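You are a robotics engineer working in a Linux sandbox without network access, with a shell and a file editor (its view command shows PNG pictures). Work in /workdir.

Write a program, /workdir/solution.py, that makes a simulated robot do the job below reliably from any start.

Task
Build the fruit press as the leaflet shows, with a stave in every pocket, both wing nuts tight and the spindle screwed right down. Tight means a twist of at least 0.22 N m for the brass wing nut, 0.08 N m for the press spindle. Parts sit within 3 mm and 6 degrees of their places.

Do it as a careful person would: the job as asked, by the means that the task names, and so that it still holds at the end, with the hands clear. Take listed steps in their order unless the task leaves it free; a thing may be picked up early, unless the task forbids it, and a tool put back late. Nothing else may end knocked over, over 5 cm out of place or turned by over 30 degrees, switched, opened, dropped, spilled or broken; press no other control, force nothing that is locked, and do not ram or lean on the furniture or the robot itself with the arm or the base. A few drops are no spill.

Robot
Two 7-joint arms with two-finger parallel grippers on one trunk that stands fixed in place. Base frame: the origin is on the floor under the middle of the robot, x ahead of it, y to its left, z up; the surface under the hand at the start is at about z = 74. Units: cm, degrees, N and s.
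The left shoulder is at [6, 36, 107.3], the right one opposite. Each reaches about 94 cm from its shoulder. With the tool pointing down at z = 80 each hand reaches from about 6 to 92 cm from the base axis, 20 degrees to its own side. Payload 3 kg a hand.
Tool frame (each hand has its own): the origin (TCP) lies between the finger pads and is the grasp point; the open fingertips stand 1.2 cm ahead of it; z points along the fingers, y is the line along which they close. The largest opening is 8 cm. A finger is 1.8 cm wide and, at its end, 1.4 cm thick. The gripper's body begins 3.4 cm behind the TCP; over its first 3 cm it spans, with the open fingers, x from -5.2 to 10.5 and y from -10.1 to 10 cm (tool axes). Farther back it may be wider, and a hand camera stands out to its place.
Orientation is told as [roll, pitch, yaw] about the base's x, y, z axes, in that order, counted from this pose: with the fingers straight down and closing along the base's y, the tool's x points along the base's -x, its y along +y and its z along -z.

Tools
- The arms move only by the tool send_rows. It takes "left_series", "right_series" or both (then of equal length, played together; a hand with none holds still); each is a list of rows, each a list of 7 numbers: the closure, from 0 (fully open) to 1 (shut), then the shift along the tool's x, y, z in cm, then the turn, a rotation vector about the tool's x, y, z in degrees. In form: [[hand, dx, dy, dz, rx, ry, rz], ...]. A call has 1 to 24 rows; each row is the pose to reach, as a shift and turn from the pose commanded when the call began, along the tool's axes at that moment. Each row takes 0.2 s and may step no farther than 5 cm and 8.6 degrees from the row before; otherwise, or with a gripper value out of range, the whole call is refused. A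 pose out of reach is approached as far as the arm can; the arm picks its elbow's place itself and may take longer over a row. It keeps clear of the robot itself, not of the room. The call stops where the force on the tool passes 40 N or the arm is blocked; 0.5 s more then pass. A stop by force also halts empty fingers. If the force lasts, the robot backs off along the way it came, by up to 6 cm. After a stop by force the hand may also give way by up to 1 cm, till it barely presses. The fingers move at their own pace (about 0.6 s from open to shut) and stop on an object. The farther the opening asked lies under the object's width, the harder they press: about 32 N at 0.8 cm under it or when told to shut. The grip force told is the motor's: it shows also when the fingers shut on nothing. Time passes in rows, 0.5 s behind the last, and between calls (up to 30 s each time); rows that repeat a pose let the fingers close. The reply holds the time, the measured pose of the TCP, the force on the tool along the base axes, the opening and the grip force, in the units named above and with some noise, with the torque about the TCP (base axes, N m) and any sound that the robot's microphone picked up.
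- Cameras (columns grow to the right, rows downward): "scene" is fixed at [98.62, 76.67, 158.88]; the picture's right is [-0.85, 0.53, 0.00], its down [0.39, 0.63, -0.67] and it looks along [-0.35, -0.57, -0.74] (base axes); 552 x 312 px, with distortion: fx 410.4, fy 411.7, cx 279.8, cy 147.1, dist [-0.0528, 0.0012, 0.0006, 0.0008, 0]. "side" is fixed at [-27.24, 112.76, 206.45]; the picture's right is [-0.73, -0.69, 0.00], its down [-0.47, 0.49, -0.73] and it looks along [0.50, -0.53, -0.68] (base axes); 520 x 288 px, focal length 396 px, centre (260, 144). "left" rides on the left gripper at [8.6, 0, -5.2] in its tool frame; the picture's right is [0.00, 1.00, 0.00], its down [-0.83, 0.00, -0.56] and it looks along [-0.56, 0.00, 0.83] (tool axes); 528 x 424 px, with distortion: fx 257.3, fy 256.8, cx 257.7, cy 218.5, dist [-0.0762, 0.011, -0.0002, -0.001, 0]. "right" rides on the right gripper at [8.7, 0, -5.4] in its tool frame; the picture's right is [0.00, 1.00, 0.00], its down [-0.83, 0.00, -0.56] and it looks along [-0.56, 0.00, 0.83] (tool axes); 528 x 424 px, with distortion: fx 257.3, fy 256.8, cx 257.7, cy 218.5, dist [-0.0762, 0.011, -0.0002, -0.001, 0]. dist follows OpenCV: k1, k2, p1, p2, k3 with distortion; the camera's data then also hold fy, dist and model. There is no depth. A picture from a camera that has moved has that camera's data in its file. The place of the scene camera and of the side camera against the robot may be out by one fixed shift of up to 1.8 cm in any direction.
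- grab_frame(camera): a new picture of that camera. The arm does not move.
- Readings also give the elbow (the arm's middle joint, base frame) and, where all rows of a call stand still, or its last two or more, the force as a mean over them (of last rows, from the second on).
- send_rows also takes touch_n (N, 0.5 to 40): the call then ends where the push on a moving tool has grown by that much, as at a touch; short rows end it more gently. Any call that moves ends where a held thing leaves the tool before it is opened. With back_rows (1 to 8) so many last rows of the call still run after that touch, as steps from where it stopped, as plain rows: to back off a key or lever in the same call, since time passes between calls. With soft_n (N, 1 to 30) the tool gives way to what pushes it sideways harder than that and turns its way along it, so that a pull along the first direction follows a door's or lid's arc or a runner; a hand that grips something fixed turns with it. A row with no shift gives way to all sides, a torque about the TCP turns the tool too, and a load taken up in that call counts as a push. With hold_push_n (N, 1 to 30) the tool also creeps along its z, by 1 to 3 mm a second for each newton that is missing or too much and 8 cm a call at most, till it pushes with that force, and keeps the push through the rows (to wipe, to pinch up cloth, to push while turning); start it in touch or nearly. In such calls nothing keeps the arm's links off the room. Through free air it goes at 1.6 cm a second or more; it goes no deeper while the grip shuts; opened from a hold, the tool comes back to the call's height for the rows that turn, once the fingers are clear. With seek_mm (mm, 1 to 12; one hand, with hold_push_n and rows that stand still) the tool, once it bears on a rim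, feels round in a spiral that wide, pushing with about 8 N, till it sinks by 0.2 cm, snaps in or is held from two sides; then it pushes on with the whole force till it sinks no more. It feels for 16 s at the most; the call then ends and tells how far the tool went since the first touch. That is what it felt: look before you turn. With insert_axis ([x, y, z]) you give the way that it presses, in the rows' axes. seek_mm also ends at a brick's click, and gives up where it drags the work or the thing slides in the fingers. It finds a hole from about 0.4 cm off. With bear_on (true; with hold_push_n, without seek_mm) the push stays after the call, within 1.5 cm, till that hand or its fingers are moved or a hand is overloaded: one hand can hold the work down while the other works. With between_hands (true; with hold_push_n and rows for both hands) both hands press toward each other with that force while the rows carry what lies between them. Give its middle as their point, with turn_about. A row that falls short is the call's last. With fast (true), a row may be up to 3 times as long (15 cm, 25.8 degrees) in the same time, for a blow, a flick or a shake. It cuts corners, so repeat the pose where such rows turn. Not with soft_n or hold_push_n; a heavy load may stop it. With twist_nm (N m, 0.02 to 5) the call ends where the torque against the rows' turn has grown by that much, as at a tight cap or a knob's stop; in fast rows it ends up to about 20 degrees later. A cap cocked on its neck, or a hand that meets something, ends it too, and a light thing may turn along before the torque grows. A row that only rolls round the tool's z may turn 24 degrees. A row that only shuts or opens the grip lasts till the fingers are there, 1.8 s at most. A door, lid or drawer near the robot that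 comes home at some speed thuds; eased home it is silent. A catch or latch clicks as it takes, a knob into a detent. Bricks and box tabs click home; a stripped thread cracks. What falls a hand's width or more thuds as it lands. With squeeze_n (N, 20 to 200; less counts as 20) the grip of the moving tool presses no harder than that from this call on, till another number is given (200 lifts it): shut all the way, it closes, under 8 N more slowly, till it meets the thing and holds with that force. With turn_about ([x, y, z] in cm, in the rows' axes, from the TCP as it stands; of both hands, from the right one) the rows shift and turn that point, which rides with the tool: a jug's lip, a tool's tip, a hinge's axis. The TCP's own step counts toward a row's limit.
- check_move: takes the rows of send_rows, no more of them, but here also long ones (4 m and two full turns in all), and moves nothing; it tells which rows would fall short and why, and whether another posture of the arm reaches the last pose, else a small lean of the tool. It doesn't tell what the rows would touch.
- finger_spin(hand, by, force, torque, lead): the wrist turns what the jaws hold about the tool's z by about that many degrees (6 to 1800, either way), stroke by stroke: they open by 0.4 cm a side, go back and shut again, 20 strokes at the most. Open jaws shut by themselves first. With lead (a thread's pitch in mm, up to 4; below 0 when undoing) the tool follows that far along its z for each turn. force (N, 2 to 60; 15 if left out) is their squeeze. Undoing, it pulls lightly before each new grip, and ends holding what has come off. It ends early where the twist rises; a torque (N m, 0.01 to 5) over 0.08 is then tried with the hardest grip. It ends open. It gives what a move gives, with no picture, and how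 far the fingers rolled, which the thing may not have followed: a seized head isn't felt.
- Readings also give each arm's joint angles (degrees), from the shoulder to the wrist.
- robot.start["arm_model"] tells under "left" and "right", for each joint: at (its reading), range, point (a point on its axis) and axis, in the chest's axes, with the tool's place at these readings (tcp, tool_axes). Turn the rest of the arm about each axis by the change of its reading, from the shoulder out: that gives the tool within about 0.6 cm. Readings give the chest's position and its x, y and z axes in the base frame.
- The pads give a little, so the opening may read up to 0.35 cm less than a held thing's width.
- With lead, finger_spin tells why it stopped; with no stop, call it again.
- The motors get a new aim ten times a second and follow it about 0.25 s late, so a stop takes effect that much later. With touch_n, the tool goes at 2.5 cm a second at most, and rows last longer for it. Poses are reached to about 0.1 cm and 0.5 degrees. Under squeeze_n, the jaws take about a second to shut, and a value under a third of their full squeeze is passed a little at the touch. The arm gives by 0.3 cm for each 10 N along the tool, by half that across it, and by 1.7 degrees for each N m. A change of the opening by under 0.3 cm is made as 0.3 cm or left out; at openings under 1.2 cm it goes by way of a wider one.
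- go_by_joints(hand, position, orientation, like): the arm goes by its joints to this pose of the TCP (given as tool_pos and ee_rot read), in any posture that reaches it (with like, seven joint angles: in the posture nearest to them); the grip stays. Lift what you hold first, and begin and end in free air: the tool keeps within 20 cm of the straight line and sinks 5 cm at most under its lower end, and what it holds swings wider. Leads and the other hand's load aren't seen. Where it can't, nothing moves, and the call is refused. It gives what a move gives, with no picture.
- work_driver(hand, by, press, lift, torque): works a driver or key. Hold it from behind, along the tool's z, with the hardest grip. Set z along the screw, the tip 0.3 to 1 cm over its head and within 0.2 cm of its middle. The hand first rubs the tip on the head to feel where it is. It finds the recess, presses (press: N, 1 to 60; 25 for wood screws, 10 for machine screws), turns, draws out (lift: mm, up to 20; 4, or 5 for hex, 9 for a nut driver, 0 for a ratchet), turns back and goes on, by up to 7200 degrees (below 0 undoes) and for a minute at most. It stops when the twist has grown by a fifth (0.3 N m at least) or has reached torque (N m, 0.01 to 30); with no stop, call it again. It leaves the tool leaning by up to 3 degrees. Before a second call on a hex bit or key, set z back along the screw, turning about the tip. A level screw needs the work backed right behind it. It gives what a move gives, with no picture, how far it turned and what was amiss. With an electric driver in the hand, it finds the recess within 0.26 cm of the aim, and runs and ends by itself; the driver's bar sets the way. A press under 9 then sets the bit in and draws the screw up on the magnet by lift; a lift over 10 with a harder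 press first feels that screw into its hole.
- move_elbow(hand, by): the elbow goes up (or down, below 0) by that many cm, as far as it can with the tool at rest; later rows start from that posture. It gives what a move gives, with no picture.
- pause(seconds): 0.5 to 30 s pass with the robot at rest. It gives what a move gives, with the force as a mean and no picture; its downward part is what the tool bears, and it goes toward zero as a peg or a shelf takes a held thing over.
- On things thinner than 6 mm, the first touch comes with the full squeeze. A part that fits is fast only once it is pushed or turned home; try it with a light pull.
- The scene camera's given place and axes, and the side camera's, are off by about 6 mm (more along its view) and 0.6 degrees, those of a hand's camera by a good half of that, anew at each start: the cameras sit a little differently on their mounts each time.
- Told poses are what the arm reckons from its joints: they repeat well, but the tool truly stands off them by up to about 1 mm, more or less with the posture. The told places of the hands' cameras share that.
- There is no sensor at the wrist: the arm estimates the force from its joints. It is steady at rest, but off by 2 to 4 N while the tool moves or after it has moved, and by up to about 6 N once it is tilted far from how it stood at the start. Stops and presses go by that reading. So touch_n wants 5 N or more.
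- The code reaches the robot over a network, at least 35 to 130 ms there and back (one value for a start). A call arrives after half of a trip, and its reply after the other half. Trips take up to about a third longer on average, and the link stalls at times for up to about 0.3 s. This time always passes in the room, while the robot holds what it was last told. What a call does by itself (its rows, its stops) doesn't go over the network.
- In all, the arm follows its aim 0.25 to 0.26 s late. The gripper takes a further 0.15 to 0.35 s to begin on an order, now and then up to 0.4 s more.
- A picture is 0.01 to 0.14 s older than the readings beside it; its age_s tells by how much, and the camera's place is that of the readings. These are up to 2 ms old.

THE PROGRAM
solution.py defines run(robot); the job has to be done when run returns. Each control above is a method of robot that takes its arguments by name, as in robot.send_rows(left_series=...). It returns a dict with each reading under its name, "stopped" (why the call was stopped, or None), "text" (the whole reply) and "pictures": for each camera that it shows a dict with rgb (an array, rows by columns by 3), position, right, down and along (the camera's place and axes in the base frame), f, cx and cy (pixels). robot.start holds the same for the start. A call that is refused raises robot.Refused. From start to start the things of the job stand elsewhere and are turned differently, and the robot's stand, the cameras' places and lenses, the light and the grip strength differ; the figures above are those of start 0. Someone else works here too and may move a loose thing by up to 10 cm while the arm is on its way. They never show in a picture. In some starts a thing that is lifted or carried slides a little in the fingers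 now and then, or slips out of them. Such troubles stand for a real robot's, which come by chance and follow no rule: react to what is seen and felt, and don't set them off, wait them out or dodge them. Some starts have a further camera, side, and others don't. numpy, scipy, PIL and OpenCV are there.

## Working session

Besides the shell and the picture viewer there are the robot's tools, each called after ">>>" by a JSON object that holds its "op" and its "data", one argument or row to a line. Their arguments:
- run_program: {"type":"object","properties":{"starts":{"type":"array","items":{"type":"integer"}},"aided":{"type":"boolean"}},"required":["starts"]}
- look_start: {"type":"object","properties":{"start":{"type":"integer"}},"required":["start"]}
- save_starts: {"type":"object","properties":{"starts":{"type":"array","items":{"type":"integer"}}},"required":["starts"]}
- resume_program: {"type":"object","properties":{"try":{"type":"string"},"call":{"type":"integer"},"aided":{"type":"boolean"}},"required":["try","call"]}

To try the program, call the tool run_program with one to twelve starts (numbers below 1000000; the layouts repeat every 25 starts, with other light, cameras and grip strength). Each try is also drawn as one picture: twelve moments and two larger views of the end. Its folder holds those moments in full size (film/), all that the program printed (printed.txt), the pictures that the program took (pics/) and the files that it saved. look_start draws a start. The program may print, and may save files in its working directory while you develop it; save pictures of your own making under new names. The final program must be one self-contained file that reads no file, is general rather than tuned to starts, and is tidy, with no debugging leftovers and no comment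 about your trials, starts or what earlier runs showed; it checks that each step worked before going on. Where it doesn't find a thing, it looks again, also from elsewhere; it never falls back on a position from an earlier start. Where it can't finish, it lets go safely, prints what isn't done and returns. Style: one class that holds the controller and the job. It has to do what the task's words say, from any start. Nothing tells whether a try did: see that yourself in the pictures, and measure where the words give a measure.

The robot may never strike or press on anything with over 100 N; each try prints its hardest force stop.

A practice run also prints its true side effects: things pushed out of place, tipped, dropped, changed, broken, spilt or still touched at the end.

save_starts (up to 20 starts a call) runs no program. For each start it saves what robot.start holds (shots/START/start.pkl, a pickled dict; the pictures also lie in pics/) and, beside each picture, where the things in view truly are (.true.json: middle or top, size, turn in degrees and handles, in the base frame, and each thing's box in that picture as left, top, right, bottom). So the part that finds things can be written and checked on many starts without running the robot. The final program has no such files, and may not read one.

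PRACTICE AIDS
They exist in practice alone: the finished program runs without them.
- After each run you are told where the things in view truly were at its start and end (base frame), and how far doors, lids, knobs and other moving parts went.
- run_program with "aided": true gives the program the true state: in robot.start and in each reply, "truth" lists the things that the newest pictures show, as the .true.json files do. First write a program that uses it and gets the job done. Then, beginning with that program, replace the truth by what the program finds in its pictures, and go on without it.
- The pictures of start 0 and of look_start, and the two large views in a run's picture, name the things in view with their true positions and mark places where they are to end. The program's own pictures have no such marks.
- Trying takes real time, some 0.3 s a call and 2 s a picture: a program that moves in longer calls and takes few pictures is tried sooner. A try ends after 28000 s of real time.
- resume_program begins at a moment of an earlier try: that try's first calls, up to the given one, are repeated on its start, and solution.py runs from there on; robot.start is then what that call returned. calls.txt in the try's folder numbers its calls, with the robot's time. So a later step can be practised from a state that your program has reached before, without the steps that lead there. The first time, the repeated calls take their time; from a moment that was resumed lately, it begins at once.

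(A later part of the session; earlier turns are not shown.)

>>> {"op": "run_program", "data": {
  "starts": [181,182,183,184,185,186,187,188,189,190,191,192],
  "aided": true
}}

```text
start 181: the program ran to its end; ended at 1328 s after 803 calls; force stops 0; side effects: none; picture: runs/067_start181/film.png
truly, at the start (base frame, cm): press pan middle [73.1, 3.0, 81.7], turned -173.0 degrees; drain plate middle [92.8, 23.5, 75.3], turned 108.0 degrees; beech stave middle [60.6, 43.3, 79.0], turned -99.0 degrees; beech stave middle [59.7, 38.0, 79.0], turned -99.0 degrees; beech stave middle [58.9, 32.6, 79.0], turned -99.0 degrees; beech stave middle [58.1, 27.3, 79.0], turned -99.0 degrees; beech stave middle [65.5, 42.6, 79.0], turned -99.0 degrees; beech stave middle [64.7, 37.2, 79.0], turned -99.0 degrees; beech stave middle [63.9, 31.9, 79.0], turned -99.0 degrees; beech stave middle [63.1, 26.5, 79.0], turned -99.0 degrees; beech stave middle [70.4, 41.8, 79.0], turned -99.0 degrees; beech stave middle [69.6, 36.5, 79.0], turned -99.0 degrees; beech stave middle [68.8, 31.1, 79.0], turned -99.0 degrees; beech stave middle [68.0, 25.8, 79.0], turned -99.0 degrees; red hoop middle [88.0, -27.2, 74.8], turned 41.0 degrees; pressure plate middle [89.3, 48.9, 76.7], turned -32.0 degrees
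truly, at the end (base frame, cm): press pan middle [65.7, 6.8, 81.7], turned 138.0 degrees; drain plate middle [64.9, 5.9, 78.3], turned -146.0 degrees; beech stave middle [62.1, 10.3, 81.5], turned -147.0 degrees; beech stave middle [64.7, 11.1, 81.5], turned 3.0 degrees; beech stave middle [67.3, 10.5, 81.5], turned -28.0 degrees; beech stave middle [69.3, 8.7, 81.5], turned -57.0 degrees; beech stave middle [70.1, 6.1, 81.5], turned -87.0 degrees; beech stave middle [69.6, 3.4, 81.5], turned -117.0 degrees; beech stave middle [67.8, 1.5, 81.5], turned -147.0 degrees; beech stave middle [65.2, 0.6, 81.5], turned 3.0 degrees; beech stave middle [62.5, 1.2, 81.5], turned -27.0 degrees; beech stave middle [60.5, 3.0, 81.5], turned -57.0 degrees; beech stave middle [59.7, 5.6, 81.5], turned -87.0 degrees; beech stave middle [60.3, 8.3, 81.5], turned -117.0 degrees; red hoop middle [65.0, 5.9, 85.4], turned 138.0 degrees; pressure plate middle [64.9, 5.9, 82.3], turned 30.0 degrees
The press is built.

start 182: the program ran to its end; ended at 1393 s after 850 calls; force stops 0; side effects: none; picture: runs/067_start182/film.png
truly, at the start (base frame, cm): press pan middle [66.7, 11.0, 81.7], turned -3.0 degrees; drain plate middle [81.3, 40.0, 75.3], turned 168.0 degrees; beech stave middle [57.5, 52.8, 79.0], turned -108.0 degrees; beech stave middle [55.8, 47.7, 79.0], turned -108.0 degrees; beech stave middle [54.1, 42.6, 79.0], turned -108.0 degrees; beech stave middle [52.4, 37.4, 79.0], turned -108.0 degrees; beech stave middle [62.3, 51.2, 79.0], turned -108.0 degrees; beech stave middle [60.6, 46.1, 79.0], turned -108.0 degrees; beech stave middle [58.9, 41.0, 79.0], turned -108.0 degrees; beech stave middle [57.2, 35.9, 79.0], turned -108.0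 degrees; beech stave middle [67.0, 49.7, 79.0], turned -108.0 degrees; beech stave middle [65.3, 44.5, 79.0], turned -108.0 degrees; beech stave middle [63.6, 39.4, 79.0], turned -108.0 degrees; beech stave middle [61.9, 34.3, 79.0], turned -108.0 degrees; red hoop middle [81.0, -9.2, 74.8], turned -80.0 degrees; pressure plate middle [73.1, 63.6, 76.7], turned -73.0 degrees
truly, at the end (base frame, cm): press pan middle [61.7, 9.1, 81.7], turned -43.0 degrees; drain plate middle [62.6, 10.0, 78.3], turned 139.0 degrees; beech stave middle [65.2, 5.6, 81.5], turned -148.0 degrees; beech stave middle [62.7, 4.8, 81.5], turned 2.0 degrees; beech stave middle [60.0, 5.4, 81.5], turned -28.0 degrees; beech stave middle [58.1, 7.3, 81.5], turned -58.0 degrees; beech stave middle [57.3, 9.8, 81.5], turned -88.0 degrees; beech stave middle [57.9, 12.5, 81.5], turned -118.0 degrees; beech stave middle [59.7, 14.5, 81.5], turned -148.0 degrees; beech stave middle [62.3, 15.3, 81.5], turned 2.0 degrees; beech stave middle [65.0, 14.6, 81.5], turned -28.0 degrees; beech stave middle [67.0, 12.8, 81.5], turned -58.0 degrees; beech stave middle [67.7, 10.2, 81.5], turned -88.0 degrees; beech stave middle [67.1, 7.5, 81.5], turned -118.0 degrees; red hoop middle [62.6, 10.1, 85.4], turned -43.0 degrees; pressure plate middle [62.5, 10.2, 82.3], turned -132.0 degrees
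The press is built.

start 183: the program ran to its end; ended at 1497 s after 896 calls; force stops 0; side effects: none; picture: runs/067_start183/film.png
truly, at the start (base frame, cm): press pan middle [79.1, 12.6, 81.7], turned -6.0 degrees; drain plate middle [76.2, 31.7, 75.3], turned -3.0 degrees; beech stave middle [57.4, 44.4, 79.0], turned -87.0 degrees; beech stave middle [57.7, 39.0, 79.0], turned -87.0 degrees; beech stave middle [58.0, 33.6, 79.0], turned -87.0 degrees; beech stave middle [58.2, 28.2, 79.0], turned -87.0 degrees; beech stave middle [62.4, 44.7, 79.0], turned -87.0 degrees; beech stave middle [62.7, 39.3, 79.0], turned -87.0 degrees; beech stave middle [62.9, 33.9, 79.0], turned -87.0 degrees; beech stave middle [63.2, 28.5, 79.0], turned -87.0 degrees; beech stave middle [67.4, 44.9, 79.0], turned -87.0 degrees; beech stave middle [67.7, 39.5, 79.0], turned -87.0 degrees; beech stave middle [67.9, 34.1, 79.0], turned -87.0 degrees; beech stave middle [68.2, 28.7, 79.0], turned -87.0 degrees; red hoop middle [79.8, -18.8, 74.8], turned -90.0 degrees; pressure plate middle [80.5, 44.4, 76.7], turned 5.0 degrees
truly, at the end (base frame, cm): press pan middle [64.2, 9.5, 81.7], turned -49.0 degrees; drain plate middle [65.1, 10.2, 78.3], turned 82.0 degrees; beech stave middle [67.4, 5.5, 81.5], turned -155.0 degrees; beech stave middle [64.8, 5.0, 81.5], turned -4.0 degrees; beech stave middle [62.2, 5.9, 81.5], turned -34.0 degrees; beech stave middle [60.4, 8.0, 81.5], turned -64.0 degrees; beech stave middle [59.9, 10.6, 81.5], turned -94.0 degrees; beech stave middle [60.7, 13.2, 81.5], turned -124.0 degrees; beech stave middle [62.8, 15.0, 81.5], turned -154.0 degrees; beech stave middle [65.5, 15.5, 81.5], turned -4.0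 degrees; beech stave middle [68.1, 14.6, 81.5], turned -34.0 degrees; beech stave middle [69.8, 12.6, 81.5], turned -64.0 degrees; beech stave middle [70.3, 9.9, 81.5], turned -95.0 degrees; beech stave middle [69.4, 7.3, 81.5], turned -124.0 degrees; red hoop middle [65.2, 10.3, 85.4], turned -49.0 degrees; pressure plate middle [65.0, 10.3, 82.3], turned -24.0 degrees
Trouble: the hand met something above the spindle.
Trouble: the spindle is not where it was seen.
Trouble: the plate slipped out of the fingers.
The press is built.

start 184: the program ran to its end; ended at 1392 s after 827 calls; force stops 0; side effects: none; picture: runs/067_start184/film.png
truly, at the start (base frame, cm): press pan middle [61.9, -0.5, 81.7], turned -33.0 degrees; drain plate middle [78.7, 22.9, 75.3], turned -98.0 degrees; beech stave middle [51.0, 41.9, 79.0], turned -91.0 degrees; beech stave middle [50.9, 36.5, 79.0], turned -91.0 degrees; beech stave middle [50.8, 31.1, 79.0], turned -91.0 degrees; beech stave middle [50.7, 25.7, 79.0], turned -91.0 degrees; beech stave middle [56.0, 41.9, 79.0], turned -91.0 degrees; beech stave middle [55.9, 36.5, 79.0], turned -91.0 degrees; beech stave middle [55.8, 31.1, 79.0], turned -91.0 degrees; beech stave middle [55.7, 25.7, 79.0], turned -91.0 degrees; beech stave middle [61.0, 41.8, 79.0], turned -91.0 degrees; beech stave middle [60.9, 36.4, 79.0], turned -91.0 degrees; beech stave middle [60.8, 31.0, 79.0], turned -91.0 degrees; beech stave middle [60.7, 25.6, 79.0], turned -91.0 degrees; red hoop middle [76.5, -27.6, 74.8], turned -127.0 degrees; pressure plate middle [80.2, 39.4, 76.7], turned 139.0 degrees
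truly, at the end (base frame, cm): press pan middle [61.9, -0.6, 81.7], turned -33.0 degrees; drain plate middle [62.6, 0.4, 78.3], turned -116.0 degrees; beech stave middle [66.1, -3.4, 81.5], turned -138.0 degrees; beech stave middle [63.6, -4.7, 81.5], turned 12.0 degrees; beech stave middle [60.9, -4.6, 81.5], turned -18.0 degrees; beech stave middle [58.7, -3.1, 81.5], turned -48.0 degrees; beech stave middle [57.4, -0.7, 81.5], turned -78.0 degrees; beech stave middle [57.6, 2.1, 81.5], turned -108.0 degrees; beech stave middle [59.0, 4.3, 81.5], turned -137.0 degrees; beech stave middle [61.4, 5.6, 81.5], turned -168.0 degrees; beech stave middle [64.2, 5.4, 81.5], turned -18.0 degrees; beech stave middle [66.4, 4.0, 81.5], turned -48.0 degrees; beech stave middle [67.7, 1.5, 81.5], turned -78.0 degrees; beech stave middle [67.5, -1.1, 81.5], turned -108.0 degrees; red hoop middle [62.6, 0.4, 85.4], turned 148.0 degrees; pressure plate middle [62.5, 0.5, 82.3], turned 109.0 degrees
Trouble: the beam slipped out of the fingers.
The press is built.

start 185: the program ran to its end; ended at 1492 s after 912 calls; force stops 0; side effects: none; picture: runs/067_start185/film.png
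truly, at the start (base frame, cm): press pan middle [80.3, 1.7, 81.7], turned -106.0 degrees; drain plate middle [83.2, 35.4, 75.3], turned -53.0 degrees; beech stave middle [59.6, 45.6, 79.0], turned -80.0 degrees; beech stave middle [60.5, 40.3, 79.0], turned -80.0 degrees; beech stave middle [61.5, 35.0, 79.0], turned -80.0 degrees; beech stave middle [62.4, 29.7, 79.0], turned -80.0 degrees; beech stave middle [64.5, 46.5, 79.0], turned -80.0 degrees; beech stave middle [65.5, 41.2, 79.0], turned -80.0 degrees; beech stave middle [66.4, 35.9, 79.0], turned -80.0 degrees; beech stave middle [67.3, 30.5, 79.0], turned -80.0 degrees; beech stave middle [69.4, 47.4, 79.0], turned -80.0 degrees; beech stave middle [70.4, 42.0, 79.0], turned -80.0 degrees; beech stave middle [71.3, 36.7, 79.0], turned -80.0 degrees; beech stave middle [72.3, 31.4, 79.0], turned -80.0 degrees; red hoop middle [84.8, -23.9, 74.8], turned -89.0 degrees; pressure plate middle [88.6, 50.0, 76.7], turned 11.0 degrees
truly, at the end (base frame, cm): press pan middle [64.1, 3.3, 81.7], turned -61.0 degrees; drain plate middle [65.1, 4.0, 78.3], turned -113.0 degrees; beech stave middle [66.4, -1.2, 81.5], turned -166.0 degrees; beech stave middle [63.7, -1.1, 81.5], turned -16.0 degrees; beech stave middle [61.4, 0.3, 81.5], turned -46.0 degrees; beech stave middle [60.1, 2.6, 81.5], turned -76.0 degrees; beech stave middle [60.1, 5.4, 81.5], turned -106.0 degrees; beech stave middle [63.9, 9.0, 81.5], turned 14.0 degrees; beech stave middle [66.6, 9.0, 81.5], turned -16.0 degrees; beech stave middle [68.9, 7.6, 81.5], turned -46.0 degrees; beech stave middle [70.2, 5.1, 81.5], turned -76.0 degrees; beech stave middle [70.1, 2.4, 81.5], turned -106.0 degrees; beech stave middle [68.7, 0.1,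 81.5], turned -136.0 degrees; red hoop middle [65.2, 4.0, 85.4], turned -61.0 degrees; pressure plate middle [65.1, 4.0, 82.3], turned 69.0 degrees; press crossbar middle [65.2, 3.8, 88.4], turned -61.0 degrees
Trouble: the stave 8 slipped out of the fingers.
The press is built.

start 186: the program ran to its end; ended at 1523 s after 922 calls; force stops 0; side effects: none; picture: runs/067_start186/film.png
truly, at the start (base frame, cm): press pan middle [79.6, 11.2, 81.7], turned 2.0 degrees; drain plate middle [92.3, 34.9, 75.3], turned -69.0 degrees; beech stave middle [64.7, 44.2, 79.0], turned -82.0 degrees; beech stave middle [65.5, 38.8, 79.0], turned -82.0 degrees; beech stave middle [66.2, 33.5, 79.0], turned -82.0 degrees; beech stave middle [66.9, 28.1, 79.0], turned -82.0 degrees; beech stave middle [69.7, 44.8, 79.0], turned -82.0 degrees; beech stave middle [70.4, 39.5, 79.0], turned -82.0 degrees; beech stave middle [71.1, 34.1, 79.0], turned -82.0 degrees; beech stave middle [71.9, 28.8, 79.0], turned -82.0 degrees; beech stave middle [74.7, 45.5, 79.0], turned -82.0 degrees; beech stave middle [75.4, 40.2, 79.0], turned -82.0 degrees; beech stave middle [76.1, 34.8, 79.0], turned -82.0 degrees; beech stave middle [76.8, 29.5, 79.0], turned -82.0 degrees; red hoop middle [91.2, -16.2, 74.8], turned -120.0 degrees; pressure plate middle [91.5, 60.5, 76.7], turned 133.0 degrees
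truly, at the end (base frame, cm): press pan middle [67.1, 6.7, 81.7], turned -55.0 degrees; drain plate middle [68.1, 7.4, 78.3], turned -5.0 degrees; beech stave middle [69.8, 2.4, 81.5], turned -160.0 degrees; beech stave middle [67.1, 2.3, 81.5], turned -10.0 degrees; beech stave middle [64.7, 3.4, 81.5], turned -40.0 degrees; beech stave middle [63.2, 5.6, 81.5], turned -70.0 degrees; beech stave middle [62.9, 8.4, 81.5], turned -100.0 degrees; beech stave middle [64.1, 10.8, 81.5], turned -130.0 degrees; beech stave middle [66.3, 12.3, 81.5], turned 20.0 degrees; beech stave middle [69.1, 12.6, 81.5], turned -11.0 degrees; beech stave middle [71.5, 11.4, 81.5], turned -40.0 degrees; beech stave middle [73.0, 9.1, 81.5], turned -71.0 degrees; beech stave middle [73.3, 6.4, 81.5], turned -100.0 degrees; beech stave middle [72.1, 4.0, 81.5], turned -131.0 degrees; red hoop middle [68.2, 7.5, 85.4], turned -56.0 degrees; pressure plate middle [68.1, 7.4, 82.3], turned -132.0 degrees
Trouble: the first nut slipped out of the fingers.
The press is built.

start 187: the program ran to its end; ended at 1365 s after 819 calls; force stops 0; side effects: none; picture: runs/067_start187/film.png
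truly, at the start (base frame, cm): press pan middle [72.3, 15.6, 81.7], turned 92.0 degrees; drain plate middle [89.1, 27.4, 75.3], turned 89.0 degrees; beech stave middle [60.3, 52.1, 79.0], turned -77.0 degrees; beech stave middle [61.5, 46.9, 79.0], turned -77.0 degrees; beech stave middle [62.7, 41.6, 79.0], turned -77.0 degrees; beech stave middle [63.8, 36.3, 79.0], turned -77.0 degrees; beech stave middle [65.1, 53.3, 79.0], turned -77.0 degrees; beech stave middle [66.3, 48.0, 79.0], turned -77.0 degrees; beech stave middle [67.5, 42.7, 79.0], turned -77.0 degrees; beech stave middle [68.7, 37.5, 79.0], turned -77.0 degrees; beech stave middle [70.0, 54.4, 79.0], turned -77.0 degrees; beech stave middle [71.2, 49.1, 79.0], turned -77.0 degrees; beech stave middle [72.4, 43.8, 79.0], turned -77.0 degrees; beech stave middle [73.6, 38.6, 79.0], turned -77.0 degrees; red hoop middle [80.6, -11.8, 74.8], turned 146.0 degrees; pressure plate middle [90.3, 49.9, 76.7], turned 36.0 degrees
truly, at the end (base frame, cm): press pan middle [63.8, 12.4, 81.7], turned 121.0 degrees; drain plate middle [62.8, 11.8, 78.3], turned 179.0 degrees; beech stave middle [61.4, 16.8, 81.5], turned 16.0 degrees; beech stave middle [64.1, 16.9, 81.5], turned -14.0 degrees; beech stave middle [66.5, 15.5, 81.5], turned -44.0 degrees; beech stave middle [67.8, 13.2, 81.5], turned -74.0 degrees; beech stave middle [67.9, 10.5, 81.5], turned -104.0 degrees; beech stave middle [66.5, 8.1, 81.5], turned -134.0 degrees; beech stave middle [64.2, 6.7, 81.5], turned 16.0 degrees; beech stave middle [61.5, 6.7, 81.5], turned -14.0 degrees; beech stave middle [59.1, 8.0, 81.5], turned -44.0 degrees; beech stave middle [57.8, 10.4, 81.5], turned -74.0 degrees; beech stave middle [57.7, 13.1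, 81.5], turned -104.0 degrees; beech stave middle [59.0, 15.5, 81.5], turned -134.0 degrees; red hoop middle [62.8, 11.7, 85.4], turned 121.0 degrees; pressure plate middle [62.9, 11.7, 82.3], turned 81.0 degrees
The press is built.

start 188: the program ran to its end; ended at 1527 s after 872 calls; force stops 4, the hardest at 40 N; side effects: none; picture: runs/067_start188/film.png
truly, at the start (base frame, cm): press pan middle [65.4, 3.1, 81.7], turned 67.0 degrees; drain plate middle [86.2, -6.1, 75.3], turned 101.0 degrees; beech stave middle [62.0, 43.8, 79.0], turned -80.0 degrees; beech stave middle [63.0, 38.5, 79.0], turned -80.0 degrees; beech stave middle [63.9, 33.1, 79.0], turned -80.0 degrees; beech stave middle [64.9, 27.8, 79.0], turned -80.0 degrees; beech stave middle [66.9, 44.7, 79.0], turned -80.0 degrees; beech stave middle [67.9, 39.3, 79.0], turned -80.0 degrees; beech stave middle [68.8, 34.0, 79.0], turned -80.0 degrees; beech stave middle [69.8, 28.7, 79.0], turned -80.0 degrees; beech stave middle [71.9, 45.5, 79.0], turned -80.0 degrees; beech stave middle [72.8, 40.2, 79.0], turned -80.0 degrees; beech stave middle [73.8, 34.9, 79.0], turned -80.0 degrees; beech stave middle [74.7, 29.6, 79.0], turned -80.0 degrees; red hoop middle [83.4, -25.4, 74.8], turned 57.0 degrees; pressure plate middle [94.1, 38.0, 76.7], turned -101.0 degrees
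truly, at the end (base frame, cm): press pan middle [59.5, 1.4, 81.7], turned 67.0 degrees; drain plate middle [58.4, 1.9, 78.3], turned 13.0 degrees; beech stave middle [61.6, 6.0, 81.5], turned -38.0 degrees; beech stave middle [63.2, 3.8, 81.5], turned -68.0 degrees; beech stave middle [63.5, 1.1, 81.5], turned -98.0 degrees; beech stave middle [62.5, -1.4, 81.5], turned -128.0 degrees; beech stave middle [60.3, -3.0, 81.5], turned -158.0 degrees; beech stave middle [57.6, -3.3, 81.5], turned -9.0 degrees; beech stave middle [55.1, -2.2, 81.5], turned -38.0 degrees; beech stave middle [53.5, 0.0, 81.5], turned -68.0 degrees; beech stave middle [53.2, 2.7, 81.5], turned -98.0 degrees; beech stave middle [54.3, 5.2, 81.5], turned -128.0 degrees; beech stave middle [56.4, 6.8, 81.5], turned -158.0 degrees; beech stave middle [59.1, 7.1, 81.5], turned -8.0 degrees; red hoop middle [58.5, 2.0, 85.4], turned 67.0 degrees; pressure plate middle [58.4, 1.9, 82.3], turned -35.0 degrees
Trouble: the beam slipped out of the fingers.
The press is built.

start 189: the program ran to its end; ended at 1521 s after 896 calls; force stops 0; side effects: none; picture: runs/067_start189/film.png
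truly, at the start (base frame, cm): press pan middle [83.4, 5.1, 81.7], turned -100.0 degrees; drain plate middle [82.6, 31.9, 75.3], turned 42.0 degrees; beech stave middle [59.6, 44.9, 79.0], turned -96.0 degrees; beech stave middle [59.1, 39.5, 79.0], turned -96.0 degrees; beech stave middle [58.6, 34.1, 79.0], turned -96.0 degrees; beech stave middle [58.0, 28.7, 79.0], turned -96.0 degrees; beech stave middle [64.6, 44.4, 79.0], turned -96.0 degrees; beech stave middle [64.1, 39.0, 79.0], turned -96.0 degrees; beech stave middle [63.5, 33.6, 79.0], turned -96.0 degrees; beech stave middle [63.0, 28.2, 79.0], turned -96.0 degrees; beech stave middle [69.6, 43.9, 79.0], turned -96.0 degrees; beech stave middle [69.0, 38.5, 79.0], turned -96.0 degrees; beech stave middle [68.5, 33.1, 79.0], turned -96.0 degrees; beech stave middle [68.0, 27.8, 79.0], turned -96.0 degrees; red hoop middle [83.5, -19.2, 74.8], turned 80.0 degrees; pressure plate middle [90.0, 46.7, 76.7], turned -56.0 degrees
truly, at the end (base frame, cm): press pan middle [65.1, 4.3, 81.7], turned -56.0 degrees; drain plate middle [66.2, 5.0, 78.3], turned 1.0 degrees; beech stave middle [67.8, 0.0, 81.5], turned -161.0 degrees; beech stave middle [65.2, -0.2, 81.5], turned -11.0 degrees; beech stave middle [62.7, 1.0, 81.5], turned -40.0 degrees; beech stave middle [61.2, 3.3, 81.5], turned -71.0 degrees; beech stave middle [61.0, 6.0, 81.5], turned -100.0 degrees; beech stave middle [62.1, 8.4, 81.5], turned -131.0 degrees; beech stave middle [64.4, 9.9, 81.5], turned 20.0 degrees; beech stave middle [67.1, 10.1, 81.5], turned -11.0 degrees; beech stave middle [69.5, 8.9, 81.5], turned -41.0 degrees; beech stave middle [71.1, 6.7, 81.5], turned -71.0 degrees; beech stave middle [71.3, 4.0, 81.5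], turned -101.0 degrees; beech stave middle [70.1, 1.5, 81.5], turned -131.0 degrees; red hoop middle [66.1, 5.0, 85.4], turned 124.0 degrees; pressure plate middle [66.1, 5.0, 82.3], turned 10.0 degrees
Trouble: the plate slipped out of the fingers.
The press is built.

start 190: the program ran to its end; ended at 1354 s after 814 calls; force stops 0; side effects: none; picture: runs/067_start190/film.png
truly, at the start (base frame, cm): press pan middle [67.3, 8.0, 81.7], turned -19.0 degrees; drain plate middle [81.1, 27.9, 75.3], turned 109.0 degrees; beech stave middle [55.2, 43.4, 79.0], turned -80.0 degrees; beech stave middle [56.2, 38.1, 79.0], turned -80.0 degrees; beech stave middle [57.1, 32.8, 79.0], turned -80.0 degrees; beech stave middle [58.1, 27.5, 79.0], turned -80.0 degrees; beech stave middle [60.1, 44.3, 79.0], turned -80.0 degrees; beech stave middle [61.1, 39.0, 79.0], turned -80.0 degrees; beech stave middle [62.1, 33.7, 79.0], turned -80.0 degrees; beech stave middle [63.0, 28.3, 79.0], turned -80.0 degrees; beech stave middle [65.1, 45.2, 79.0], turned -80.0 degrees; beech stave middle [66.0, 39.9, 79.0], turned -80.0 degrees; beech stave middle [67.0, 34.5, 79.0], turned -80.0 degrees; beech stave middle [67.9, 29.2, 79.0], turned -80.0 degrees; red hoop middle [82.6, -26.5, 74.8], turned 100.0 degrees; pressure plate middle [82.3, 43.4, 76.7], turned -51.0 degrees
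truly, at the end (base frame, cm): press pan middle [63.0, 6.2, 81.7], turned -43.0 degrees; drain plate middle [63.9, 7.1, 78.3], turned 67.0 degrees; beech stave middle [66.6, 2.6, 81.5], turned -148.0 degrees; beech stave middle [63.9, 1.8, 81.5], turned 2.0 degrees; beech stave middle [61.4, 2.4, 81.5], turned -28.0 degrees; beech stave middle [59.4, 4.3, 81.5], turned -58.0 degrees; beech stave middle [58.6, 6.8, 81.5], turned -89.0 degrees; beech stave middle [59.2, 9.5, 81.5], turned -118.0 degrees; beech stave middle [61.0, 11.5, 81.5], turned -148.0 degrees; beech stave middle [63.6, 12.3, 81.5], turned 2.0 degrees; beech stave middle [66.3, 11.7, 81.5], turned -28.0 degrees; beech stave middle [68.2, 9.8, 81.5], turned -58.0 degrees; beech stave middle [69.0, 7.2, 81.5], turned -88.0 degrees; beech stave middle [68.4, 4.6, 81.5], turned -118.0 degrees; red hoop middle [63.8, 7.1, 85.4], turned 137.0 degrees; pressure plate middle [63.9, 7.1, 82.3], turned -81.0 degrees
Trouble: the second nut slipped out of the fingers.
The press is built.

start 191: the program ran to its end; ended at 1425 s after 866 calls; force stops 0; side effects: none; picture: runs/067_start191/film.png
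truly, at the start (base frame, cm): press pan middle [63.9, -3.7, 81.7], turned 122.0 degrees; drain plate middle [85.9, 3.7, 75.3], turned -42.0 degrees; beech stave middle [62.4, 35.1, 79.0], turned -89.0 degrees; beech stave middle [62.5, 29.7, 79.0], turned -89.0 degrees; beech stave middle [62.6, 24.3, 79.0], turned -89.0 degrees; beech stave middle [62.7, 18.9, 79.0], turned -89.0 degrees; beech stave middle [67.4, 35.2, 79.0], turned -89.0 degrees; beech stave middle [67.5, 29.8, 79.0], turned -89.0 degrees; beech stave middle [67.6, 24.4, 79.0], turned -89.0 degrees; beech stave middle [67.7, 19.0, 79.0], turned -89.0 degrees; beech stave middle [72.4, 35.3, 79.0], turned -89.0 degrees; beech stave middle [72.5, 29.9, 79.0], turned -89.0 degrees; beech stave middle [72.6, 24.5, 79.0], turned -89.0 degrees; beech stave middle [72.7, 19.1, 79.0], turned -89.0 degrees; red hoop middle [79.5, -32.9, 74.8], turned -79.0 degrees; pressure plate middle [85.2, 28.1, 76.7], turned 49.0 degrees
truly, at the end (base frame, cm): press pan middle [63.9, -3.7, 81.7], turned 122.0 degrees; drain plate middle [63.0, -4.3, 78.3], turned 84.0 degrees; beech stave middle [61.4, 0.6, 81.5], turned -163.0 degrees; beech stave middle [64.1, 0.7, 81.5], turned -13.0 degrees; beech stave middle [66.5, -0.6, 81.5], turned -43.0 degrees; beech stave middle [67.9, -2.8, 81.5], turned -72.0 degrees; beech stave middle [68.0, -5.6, 81.5], turned -103.0 degrees; beech stave middle [66.7, -8.0, 81.5], turned -133.0 degrees; beech stave middle [64.5, -9.4, 81.5], turned -163.0 degrees; beech stave middle [61.8, -9.5, 81.5], turned -13.0 degrees; beech stave middle [59.4, -8.2, 81.5], turned -43.0 degrees; beech stave middle [57.9, -6.0, 81.5], turned -73.0 degrees; beech stave middle [57.8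, -3.2, 81.5], turned -103.0 degrees; beech stave middle [59.1, -0.8, 81.5], turned -133.0 degrees; red hoop middle [62.9, -4.2, 85.4], turned 122.0 degrees; pressure plate middle [62.9, -4.4, 82.3], turned 6.0 degrees
Trouble: the drain slipped out of the fingers.
Trouble: the hoop slipped out of the fingers.
Trouble: the plate is not where it was seen.
Trouble: the second nut slipped out of the fingers.
The press is built.

start 192: the program ran to its end; ended at 1968 s after 1157 calls; force stops 0; side effects: none; picture: runs/067_start192/film.png
truly, at the start (base frame, cm): press pan middle [74.6, 12.9, 81.7], turned 172.0 degrees; drain plate middle [83.5, 32.5, 75.3], turned 130.0 degrees; beech stave middle [54.6, 49.1, 79.0], turned -95.0 degrees; beech stave middle [54.2, 43.7, 79.0], turned -95.0 degrees; beech stave middle [53.8, 38.3, 79.0], turned -95.0 degrees; beech stave middle [53.3, 32.9, 79.0], turned -95.0 degrees; beech stave middle [59.6, 48.7, 79.0], turned -95.0 degrees; beech stave middle [59.2, 43.3, 79.0], turned -95.0 degrees; beech stave middle [58.8, 37.9, 79.0], turned -95.0 degrees; beech stave middle [58.3, 32.5, 79.0], turned -95.0 degrees; beech stave middle [64.6, 48.3, 79.0], turned -95.0 degrees; beech stave middle [64.2, 42.9, 79.0], turned -95.0 degrees; beech stave middle [63.7, 37.5, 79.0], turned -95.0 degrees; beech stave middle [63.3, 32.1, 79.0], turned -95.0 degrees; red hoop middle [74.9, -14.6, 74.8], turned -53.0 degrees; pressure plate middle [80.9, 46.4, 76.7], turned -76.0 degrees
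truly, at the end (base frame, cm): press pan middle [67.1, 8.5, 81.7], turned 127.0 degrees; drain plate middle [66.1, 7.8, 78.3], turned 89.0 degrees; beech stave middle [66.8, 13.0, 81.5], turned -8.0 degrees; beech stave middle [69.3, 11.9, 81.5], turned -38.0 degrees; beech stave middle [71.0, 9.7, 81.5], turned -68.0 degrees; beech stave middle [71.3, 7.1, 81.5], turned -98.0 degrees; beech stave middle [70.3, 4.6, 81.5], turned -128.0 degrees; beech stave middle [68.1, 3.0, 81.5], turned -158.0 degrees; beech stave middle [65.4, 2.6, 81.5], turned -8.0 degrees; beech stave middle [62.9, 3.7, 81.5], turned -38.0 degrees; beech stave middle [61.3, 5.8, 81.5], turned -68.0 degrees; beech stave middle [64.2, 12.7, 81.5], turned -158.0 degrees; beech stave middle [60.9, 8.5, 81.5], turned -97.0 degrees; beech stave middle [62.0, 11.1, 81.5], turned -128.0 degrees; red hoop middle [66.0, 7.8, 85.4], turned 128.0 degrees; pressure plate middle [66.0, 7.7, 82.3], turned -144.0 degrees
Trouble: the drain slipped out of the fingers.
Trouble: the stave 3 slipped out of the fingers.
Trouble: the stave 8 slipped out of the fingers.
Trouble: the stave 12 is not where it was seen.
Trouble: the stave 12 did not follow the fingers.
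Trouble: the spindle slipped out of the fingers.
Trouble: the spindle slipped out of the fingers.
The press is built.
```

```bash
cd /workdir && ls && cat mk.sh && wc -l src/*.py && grep -n '!!' runs/067_start188/log.txt | head -30
```

```text
__pycache__
dev
mk.sh
pics
runs
shots
solution.py
src
start0
tmp
#!/bin/bash
# mk.sh [experiment]: builds solution.py; with an experiment file adds tracing
cd /workdir; if [ -z "$1" ]; then cat src/[0-9]*.py > solution.py; else cat src/[0-9]*.py dev/trace.py "$@" > solution.py; fi; python3 -m py_compile solution.py && wc -l solution.py
   100 src/1_geometry.py
   282 src/2_shapes.py
   297 src/3_vision.py
   152 src/4_room.py
   151 src/5_arms.py
   333 src/6_eyes.py
   277 src/7_handling.py
   336 src/8_job.py
    36 src/9_main.py
  1964 total
38:      !! 38 send_rows ['stopped in row 1 (left hand): the force on the tool passed its limit at 40 N (the readings are from after the stop); the commanded pose is now the measured one']
39:      !! 39 send_rows ['stopped in row 2 (left hand): the force on the tool passed its limit at 40 N (the readings are from after the stop); the commanded pose is now the measured one']
40:      !! 40 send_rows ['stopped in row 1 (left hand): the force on the tool passed its limit at 40 N (the readings are from after the stop); the commanded pose is now the measured one']
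41:      !! 42 send_rows ['stopped in row 1 (left hand): the force on the tool passed its limit at 40 N (the readings are from after the stop); the commanded pose is now the measured one']
437:      !! 506 send_rows ['stopped in row 1 (right hand): the held thing left the tool; the commanded pose is now the measured one']
521:      !! 618 send_rows ['stopped in row 15 (right hand): the torque grew by the amount asked; the commanded pose is now the measured one']
592:      !! 709 send_rows ['stopped in row 17 (right hand): the torque grew by the amount asked; the commanded pose is now the measured one']
720:      !! 847 send_rows ['stopped in row 15 (right hand): the torque grew by the amount asked; the commanded pose is now the measured one']
```

```bash
cd /workdir && sed -n 1,75p runs/067_start188/log.txt | cut -c1-260; sed -n 30,48p runs/067_start188/calls.txt | cut -c1-250
```

```text
===== survey () c 0 t 0.0 v 0
     v4 fit share 0.85 moved [ 0.67 -0.54  0.  ] [ 0.    0.   -0.23] 
     v4 fit share 0.83 moved [0.42 0.69 0.  ] [ 0.    0.   -0.29] 
     v4 fit share 0.85 moved [ 0.67 -0.04  0.  ] [ 0.    0.   -0.24] 
     v7 fit share 0.92 moved [ 0.04 -0.13  0.  ] [0.   0.   1.61] 
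     v7 fit share 0.92 moved [ 0.04 -0.13  0.  ] [0.   0.   1.59] 
     v7 fit share 0.92 moved [ 0.04 -0.13  0.  ] [0.   0.   1.64] 
     v8 fit share 0.73 moved [-0.18 -0.44  0.  ] [ 0.    0.   -3.04] 
     v8 fit share 0.97 moved [-0.19 -0.45  0.  ] [ 0.    0.   -3.79] 
     v8 fit share 0.95 moved [-0.19 -0.45  0.  ] [ 0.    0.   -3.78] 
     v9 fit share 0.82 moved [-0.21 -0.12 -0.01] [-0.82 -4.91 -2.  ] 
     v9 fit share 0.81 moved [-0.22 -0.12 -0.01] [-0.86 -5.06 -1.95] 
     v9 fit share 0.81 moved [-0.22 -0.12 -0.01] [-0.87 -5.06 -1.94] 
     v9 fit share 0.81 moved [-0.22 -0.12 -0.01] [-0.79  3.9  -2.03] 
     v9 fit share 0.80 moved [-0.22 -0.13 -0.02] [-0.86  3.77 -2.  ] 
     v9 fit share 0.80 moved [-0.22 -0.13 -0.02] [-0.86  3.77 -2.  ] 
     v9 fit share 0.70 moved [ 0.14 -0.13  0.01] [-0.48  5.89 -0.91] 
     v9 fit share 0.80 moved [-0.22 -0.13 -0.02] [-0.77 12.64 -2.06] 
     v9 fit share 0.80 moved [-0.22 -0.13 -0.02] [-0.77 12.63 -2.06] 
     v9 fit share 0.51 moved [ 0.07 -0.09 -0.  ] [-0.09 10.11 -1.3 ] 
     v9 fit share 0.37 moved [ 0.16 -0.1  -0.01] [0.02 4.93 4.75] 
     v9 fit share 0.37 moved [-0.05 -0.49  0.  ] [ 0.07 10.39 13.26] 
     v9 fit share 0.50 moved [ 0.06 -0.1   0.  ] [-0.12  2.43 -1.57] 
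     v9 fit share 0.37 moved [-0.25 -0.13 -0.  ] [-0.1  -4.08  5.45] 
     v9 fit share 0.30 moved [-0.15 -0.44 -0.  ] [-0.1  11.02 13.81] 
     v9 fit share 0.49 moved [ 0.03 -0.1   0.  ] [-0.07 -4.26 -2.06] 
     v9 fit share 0.43 moved [ 0.1  -0.07  0.  ] [0.11 1.5  4.92] 
     v9 fit share 0.29 moved [-0.18 -0.45  0.  ] [ 0.01  4.54 13.27] 
== STATE survey after call 30
===== prepare_pan () c 30 t 56.6 v 9
     v10 fit share 0.96 moved [-0.15 -0.07  0.  ] [ 0.    0.   -0.83] [ 0.01  0.02 -0.13  0.02 -0.04 -0.03]
     v10 fit share 0.93 moved [-0.14 -0.1   0.  ] [ 0.    0.   -0.88] 
     v10 fit share 0.96 moved [-0.11 -0.17  0.  ] [ 0.    0.   -0.81] [ 0.01 -0.02  0.03 -0.18 -0.02 -0.02]
     v10 fit share 0.97 moved [-0.02 -0.03  0.  ] [0.   0.   0.06] [ 0.    0.01 -0.1  -0.11 -0.08 -0.06]
     v10 fit share 0.97 moved [-0.05  0.03  0.  ] [ 0.    0.   -0.01] [ 0.    0.02 -0.1  -0.11 -0.08 -0.06]
    pan True [  64.51    3.33   74.   -113.05    0.  ]
    lower left -0.05 err [0.02 0.02] [0.09 0.04 0.05] c37 t72.7 l [ 64.53   3.35  78.6  -68.     0.1 ] F[1.6, 1.5, -0.1] M[-0.22, 0.13, 0.19] gap 3.17
      !! 38 send_rows ['stopped in row 1 (left hand): the force on the tool passed its limit at 40 N (the readings are from after the stop); the commanded pose is now the measured one']
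      !! 39 send_rows ['stopped in row 2 (left hand): the force on the tool passed its limit at 40 N (the readings are from after the stop); the commanded pose is now the measured one']
      !! 40 send_rows ['stopped in row 1 (left hand): the force on the tool passed its limit at 40 N (the readings are from after the stop); the commanded pose is now the measured one']
      !! 42 send_rows ['stopped in row 1 (left hand): the force on the tool passed its limit at 40 N (the readings are from after the stop); the commanded pose is now the measured one']
     v12 fit share 0.79 moved [ 0.4  -0.27  0.  ] [ 0.    0.   -0.97] 
     v12 fit share 0.79 moved [ 0.4  -0.27  0.  ] [ 0.    0.   -0.97] 
     v12 fit share 0.81 moved [ 0.39 -0.03  0.  ] [ 0.    0.   -0.99] 
     v13 fit share 0.99 moved [0.   0.12 0.  ] [ 0.    0.   -0.14] [-0.01  0.02 -0.17  0.05 -0.07 -0.03]
     v13 fit share 0.97 moved [0.11 0.08 0.  ] [ 0.    0.   -0.09] 
     v13 fit share 0.97 moved [-0.02  0.24  0.  ] [ 0.    0.   -0.18] [-0.02  0.01 -0.08  0.21  0.17  0.07]
     v13 fit share 0.99 moved [-0.1   0.04  0.  ] [ 0.    0.   -0.04] [-0.    0.02 -0.17  0.05 -0.07 -0.03]
     v13 fit share 0.99 moved [ 0.02 -0.1   0.  ] [0.   0.   0.05] [ 0.01  0.01 -0.18  0.05 -0.07 -0.03]
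    pan True [  64.54    3.65   74.   -113.11    0.  ]
     v14 fit share 0.96 moved [-0.02 -0.21  0.  ] [ 0.    0.   -0.01] [ 0.01 -0.   -0.13  0.03 -0.04 -0.03]
     v14 fit share 0.91 moved [-0.02 -0.22  0.  ] [ 0.    0.   -0.08] 
     v14 fit share 0.83 moved [-0.1  -0.26  0.  ] [0.   0.   0.01] [ 0.02 -0.02 -0.05  0.04 -0.28 -0.19]
     v14 fit share 0.98 moved [ 0.01 -0.1   0.  ] [0.  0.  0.1] [ 0.   -0.   -0.07 -0.17 -0.09 -0.06]
     v14 fit share 0.98 moved [ 0.08 -0.06  0.  ] [0.   0.   0.01] [-0.   -0.   -0.07 -0.17 -0.09 -0.06]
    pan True [  64.53    3.34   74.   -113.08    0.  ]
    lower left -0.05 err [-0.06  0.04] [ 0.    0.   -0.02] c58 t106.1 l [ 64.47   3.38  78.6  -68.1    0.  ] F[1.9, 0.7, -0.1] M[-0.1, 0.15, 0.29] gap 3.19
     v16 fit share 0.74 moved [ 0.34 -0.07  0.  ] [ 0.    0.   -1.26] 
     v16 fit share 0.74 moved [ 0.34 -0.07  0.  ] [ 0.    0.   -1.26] 
     v16 fit share 0.74 moved [ 0.34 -0.07  0.  ] [ 0.    0.   -1.26] 
     v17 fit share 0.99 moved [0.07 0.11 0.  ] [ 0.    0.   -0.15] [-0.01  0.01 -0.16 -0.04 -0.06 -0.02]
     v17 fit share 0.94 moved [0.16 0.07 0.  ] [ 0.    0.   -0.03] 
     v17 fit share 0.95 moved [-0.07  0.14  0.  ] [ 0.    0.   -0.05] [-0.01  0.02 -0.12  0.31 -0.08 -0.03]
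     v17 fit share 0.99 moved [-0.08  0.04  0.  ] [ 0.    0.   -0.12] [-0.    0.02 -0.16 -0.04 -0.06 -0.02]
     v17 fit share 0.99 moved [ 0.13 -0.02  0.  ] [ 0.   0.  -0.1] [-0.   -0.   -0.17 -0.04 -0.06 -0.02]
    pan True [  58.66    1.95   74.   -113.41    0.  ]
     v23 fit share 0.97 moved [-0.28  0.    0.  ] [ 0.    0.   -0.04] [-0.09 -0.19 -0.26  0.04 -0.08  0.02]
     v23 fit share 0.53 moved [-0.3  -0.01  0.  ] [ 0.    0.   -0.33] 
     v23 fit share 0.91 moved [-0.26  0.    0.  ] [0.   0.   0.02] [-0.1  -0.19 -0.17  0.08 -0.07  0.02]
     v23 fit share 0.97 moved [0.03 0.02 0.  ] [0.  0.  0.3] [-0.1  -0.2  -0.26  0.03 -0.07  0.01]
     v23 fit share 0.98 moved [-0.01  0.    0.  ] [ 0.    0.   -0.05] [-0.1  -0.2  -0.26  0.03 -0.07  0.01]
    pan True [  58.38    1.95   74.   -113.43    0.  ]
     v29 fit share 0.97 moved [-0.01  0.04  0.  ] [0.   0.   0.12] [ 0.15  0.08 -0.28  0.23  0.24 -0.35]
     v29 fit share 0.56 moved [0.03 0.03 0.  ] [ 0.    0.   -0.76] 
     v29 fit share 0.94 moved [0.   0.05 0.  ] [ 0.    0.   -0.07] [ 0.26  0.11 -0.18  0.35  0.03 -0.26]
30 56.8 s grab_frame
31 63.0 s send_rows
32 66.9 s send_rows
33 67.8 s send_rows
34 67.9 s grab_frame
35 69.4 s send_rows
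36 70.6 s send_rows
37 72.7 s send_rows
38 74.2 s send_rows
39 75.1 s send_rows
40 75.9 s send_rows
41 77.4 s send_rows
42 78.5 s send_rows
43 79.7 s send_rows
44 82.9 s send_rows
45 83.7 s send_rows
46 83.8 s grab_frame
47 87.6 s send_rows
48 88.4 s send_rows
```

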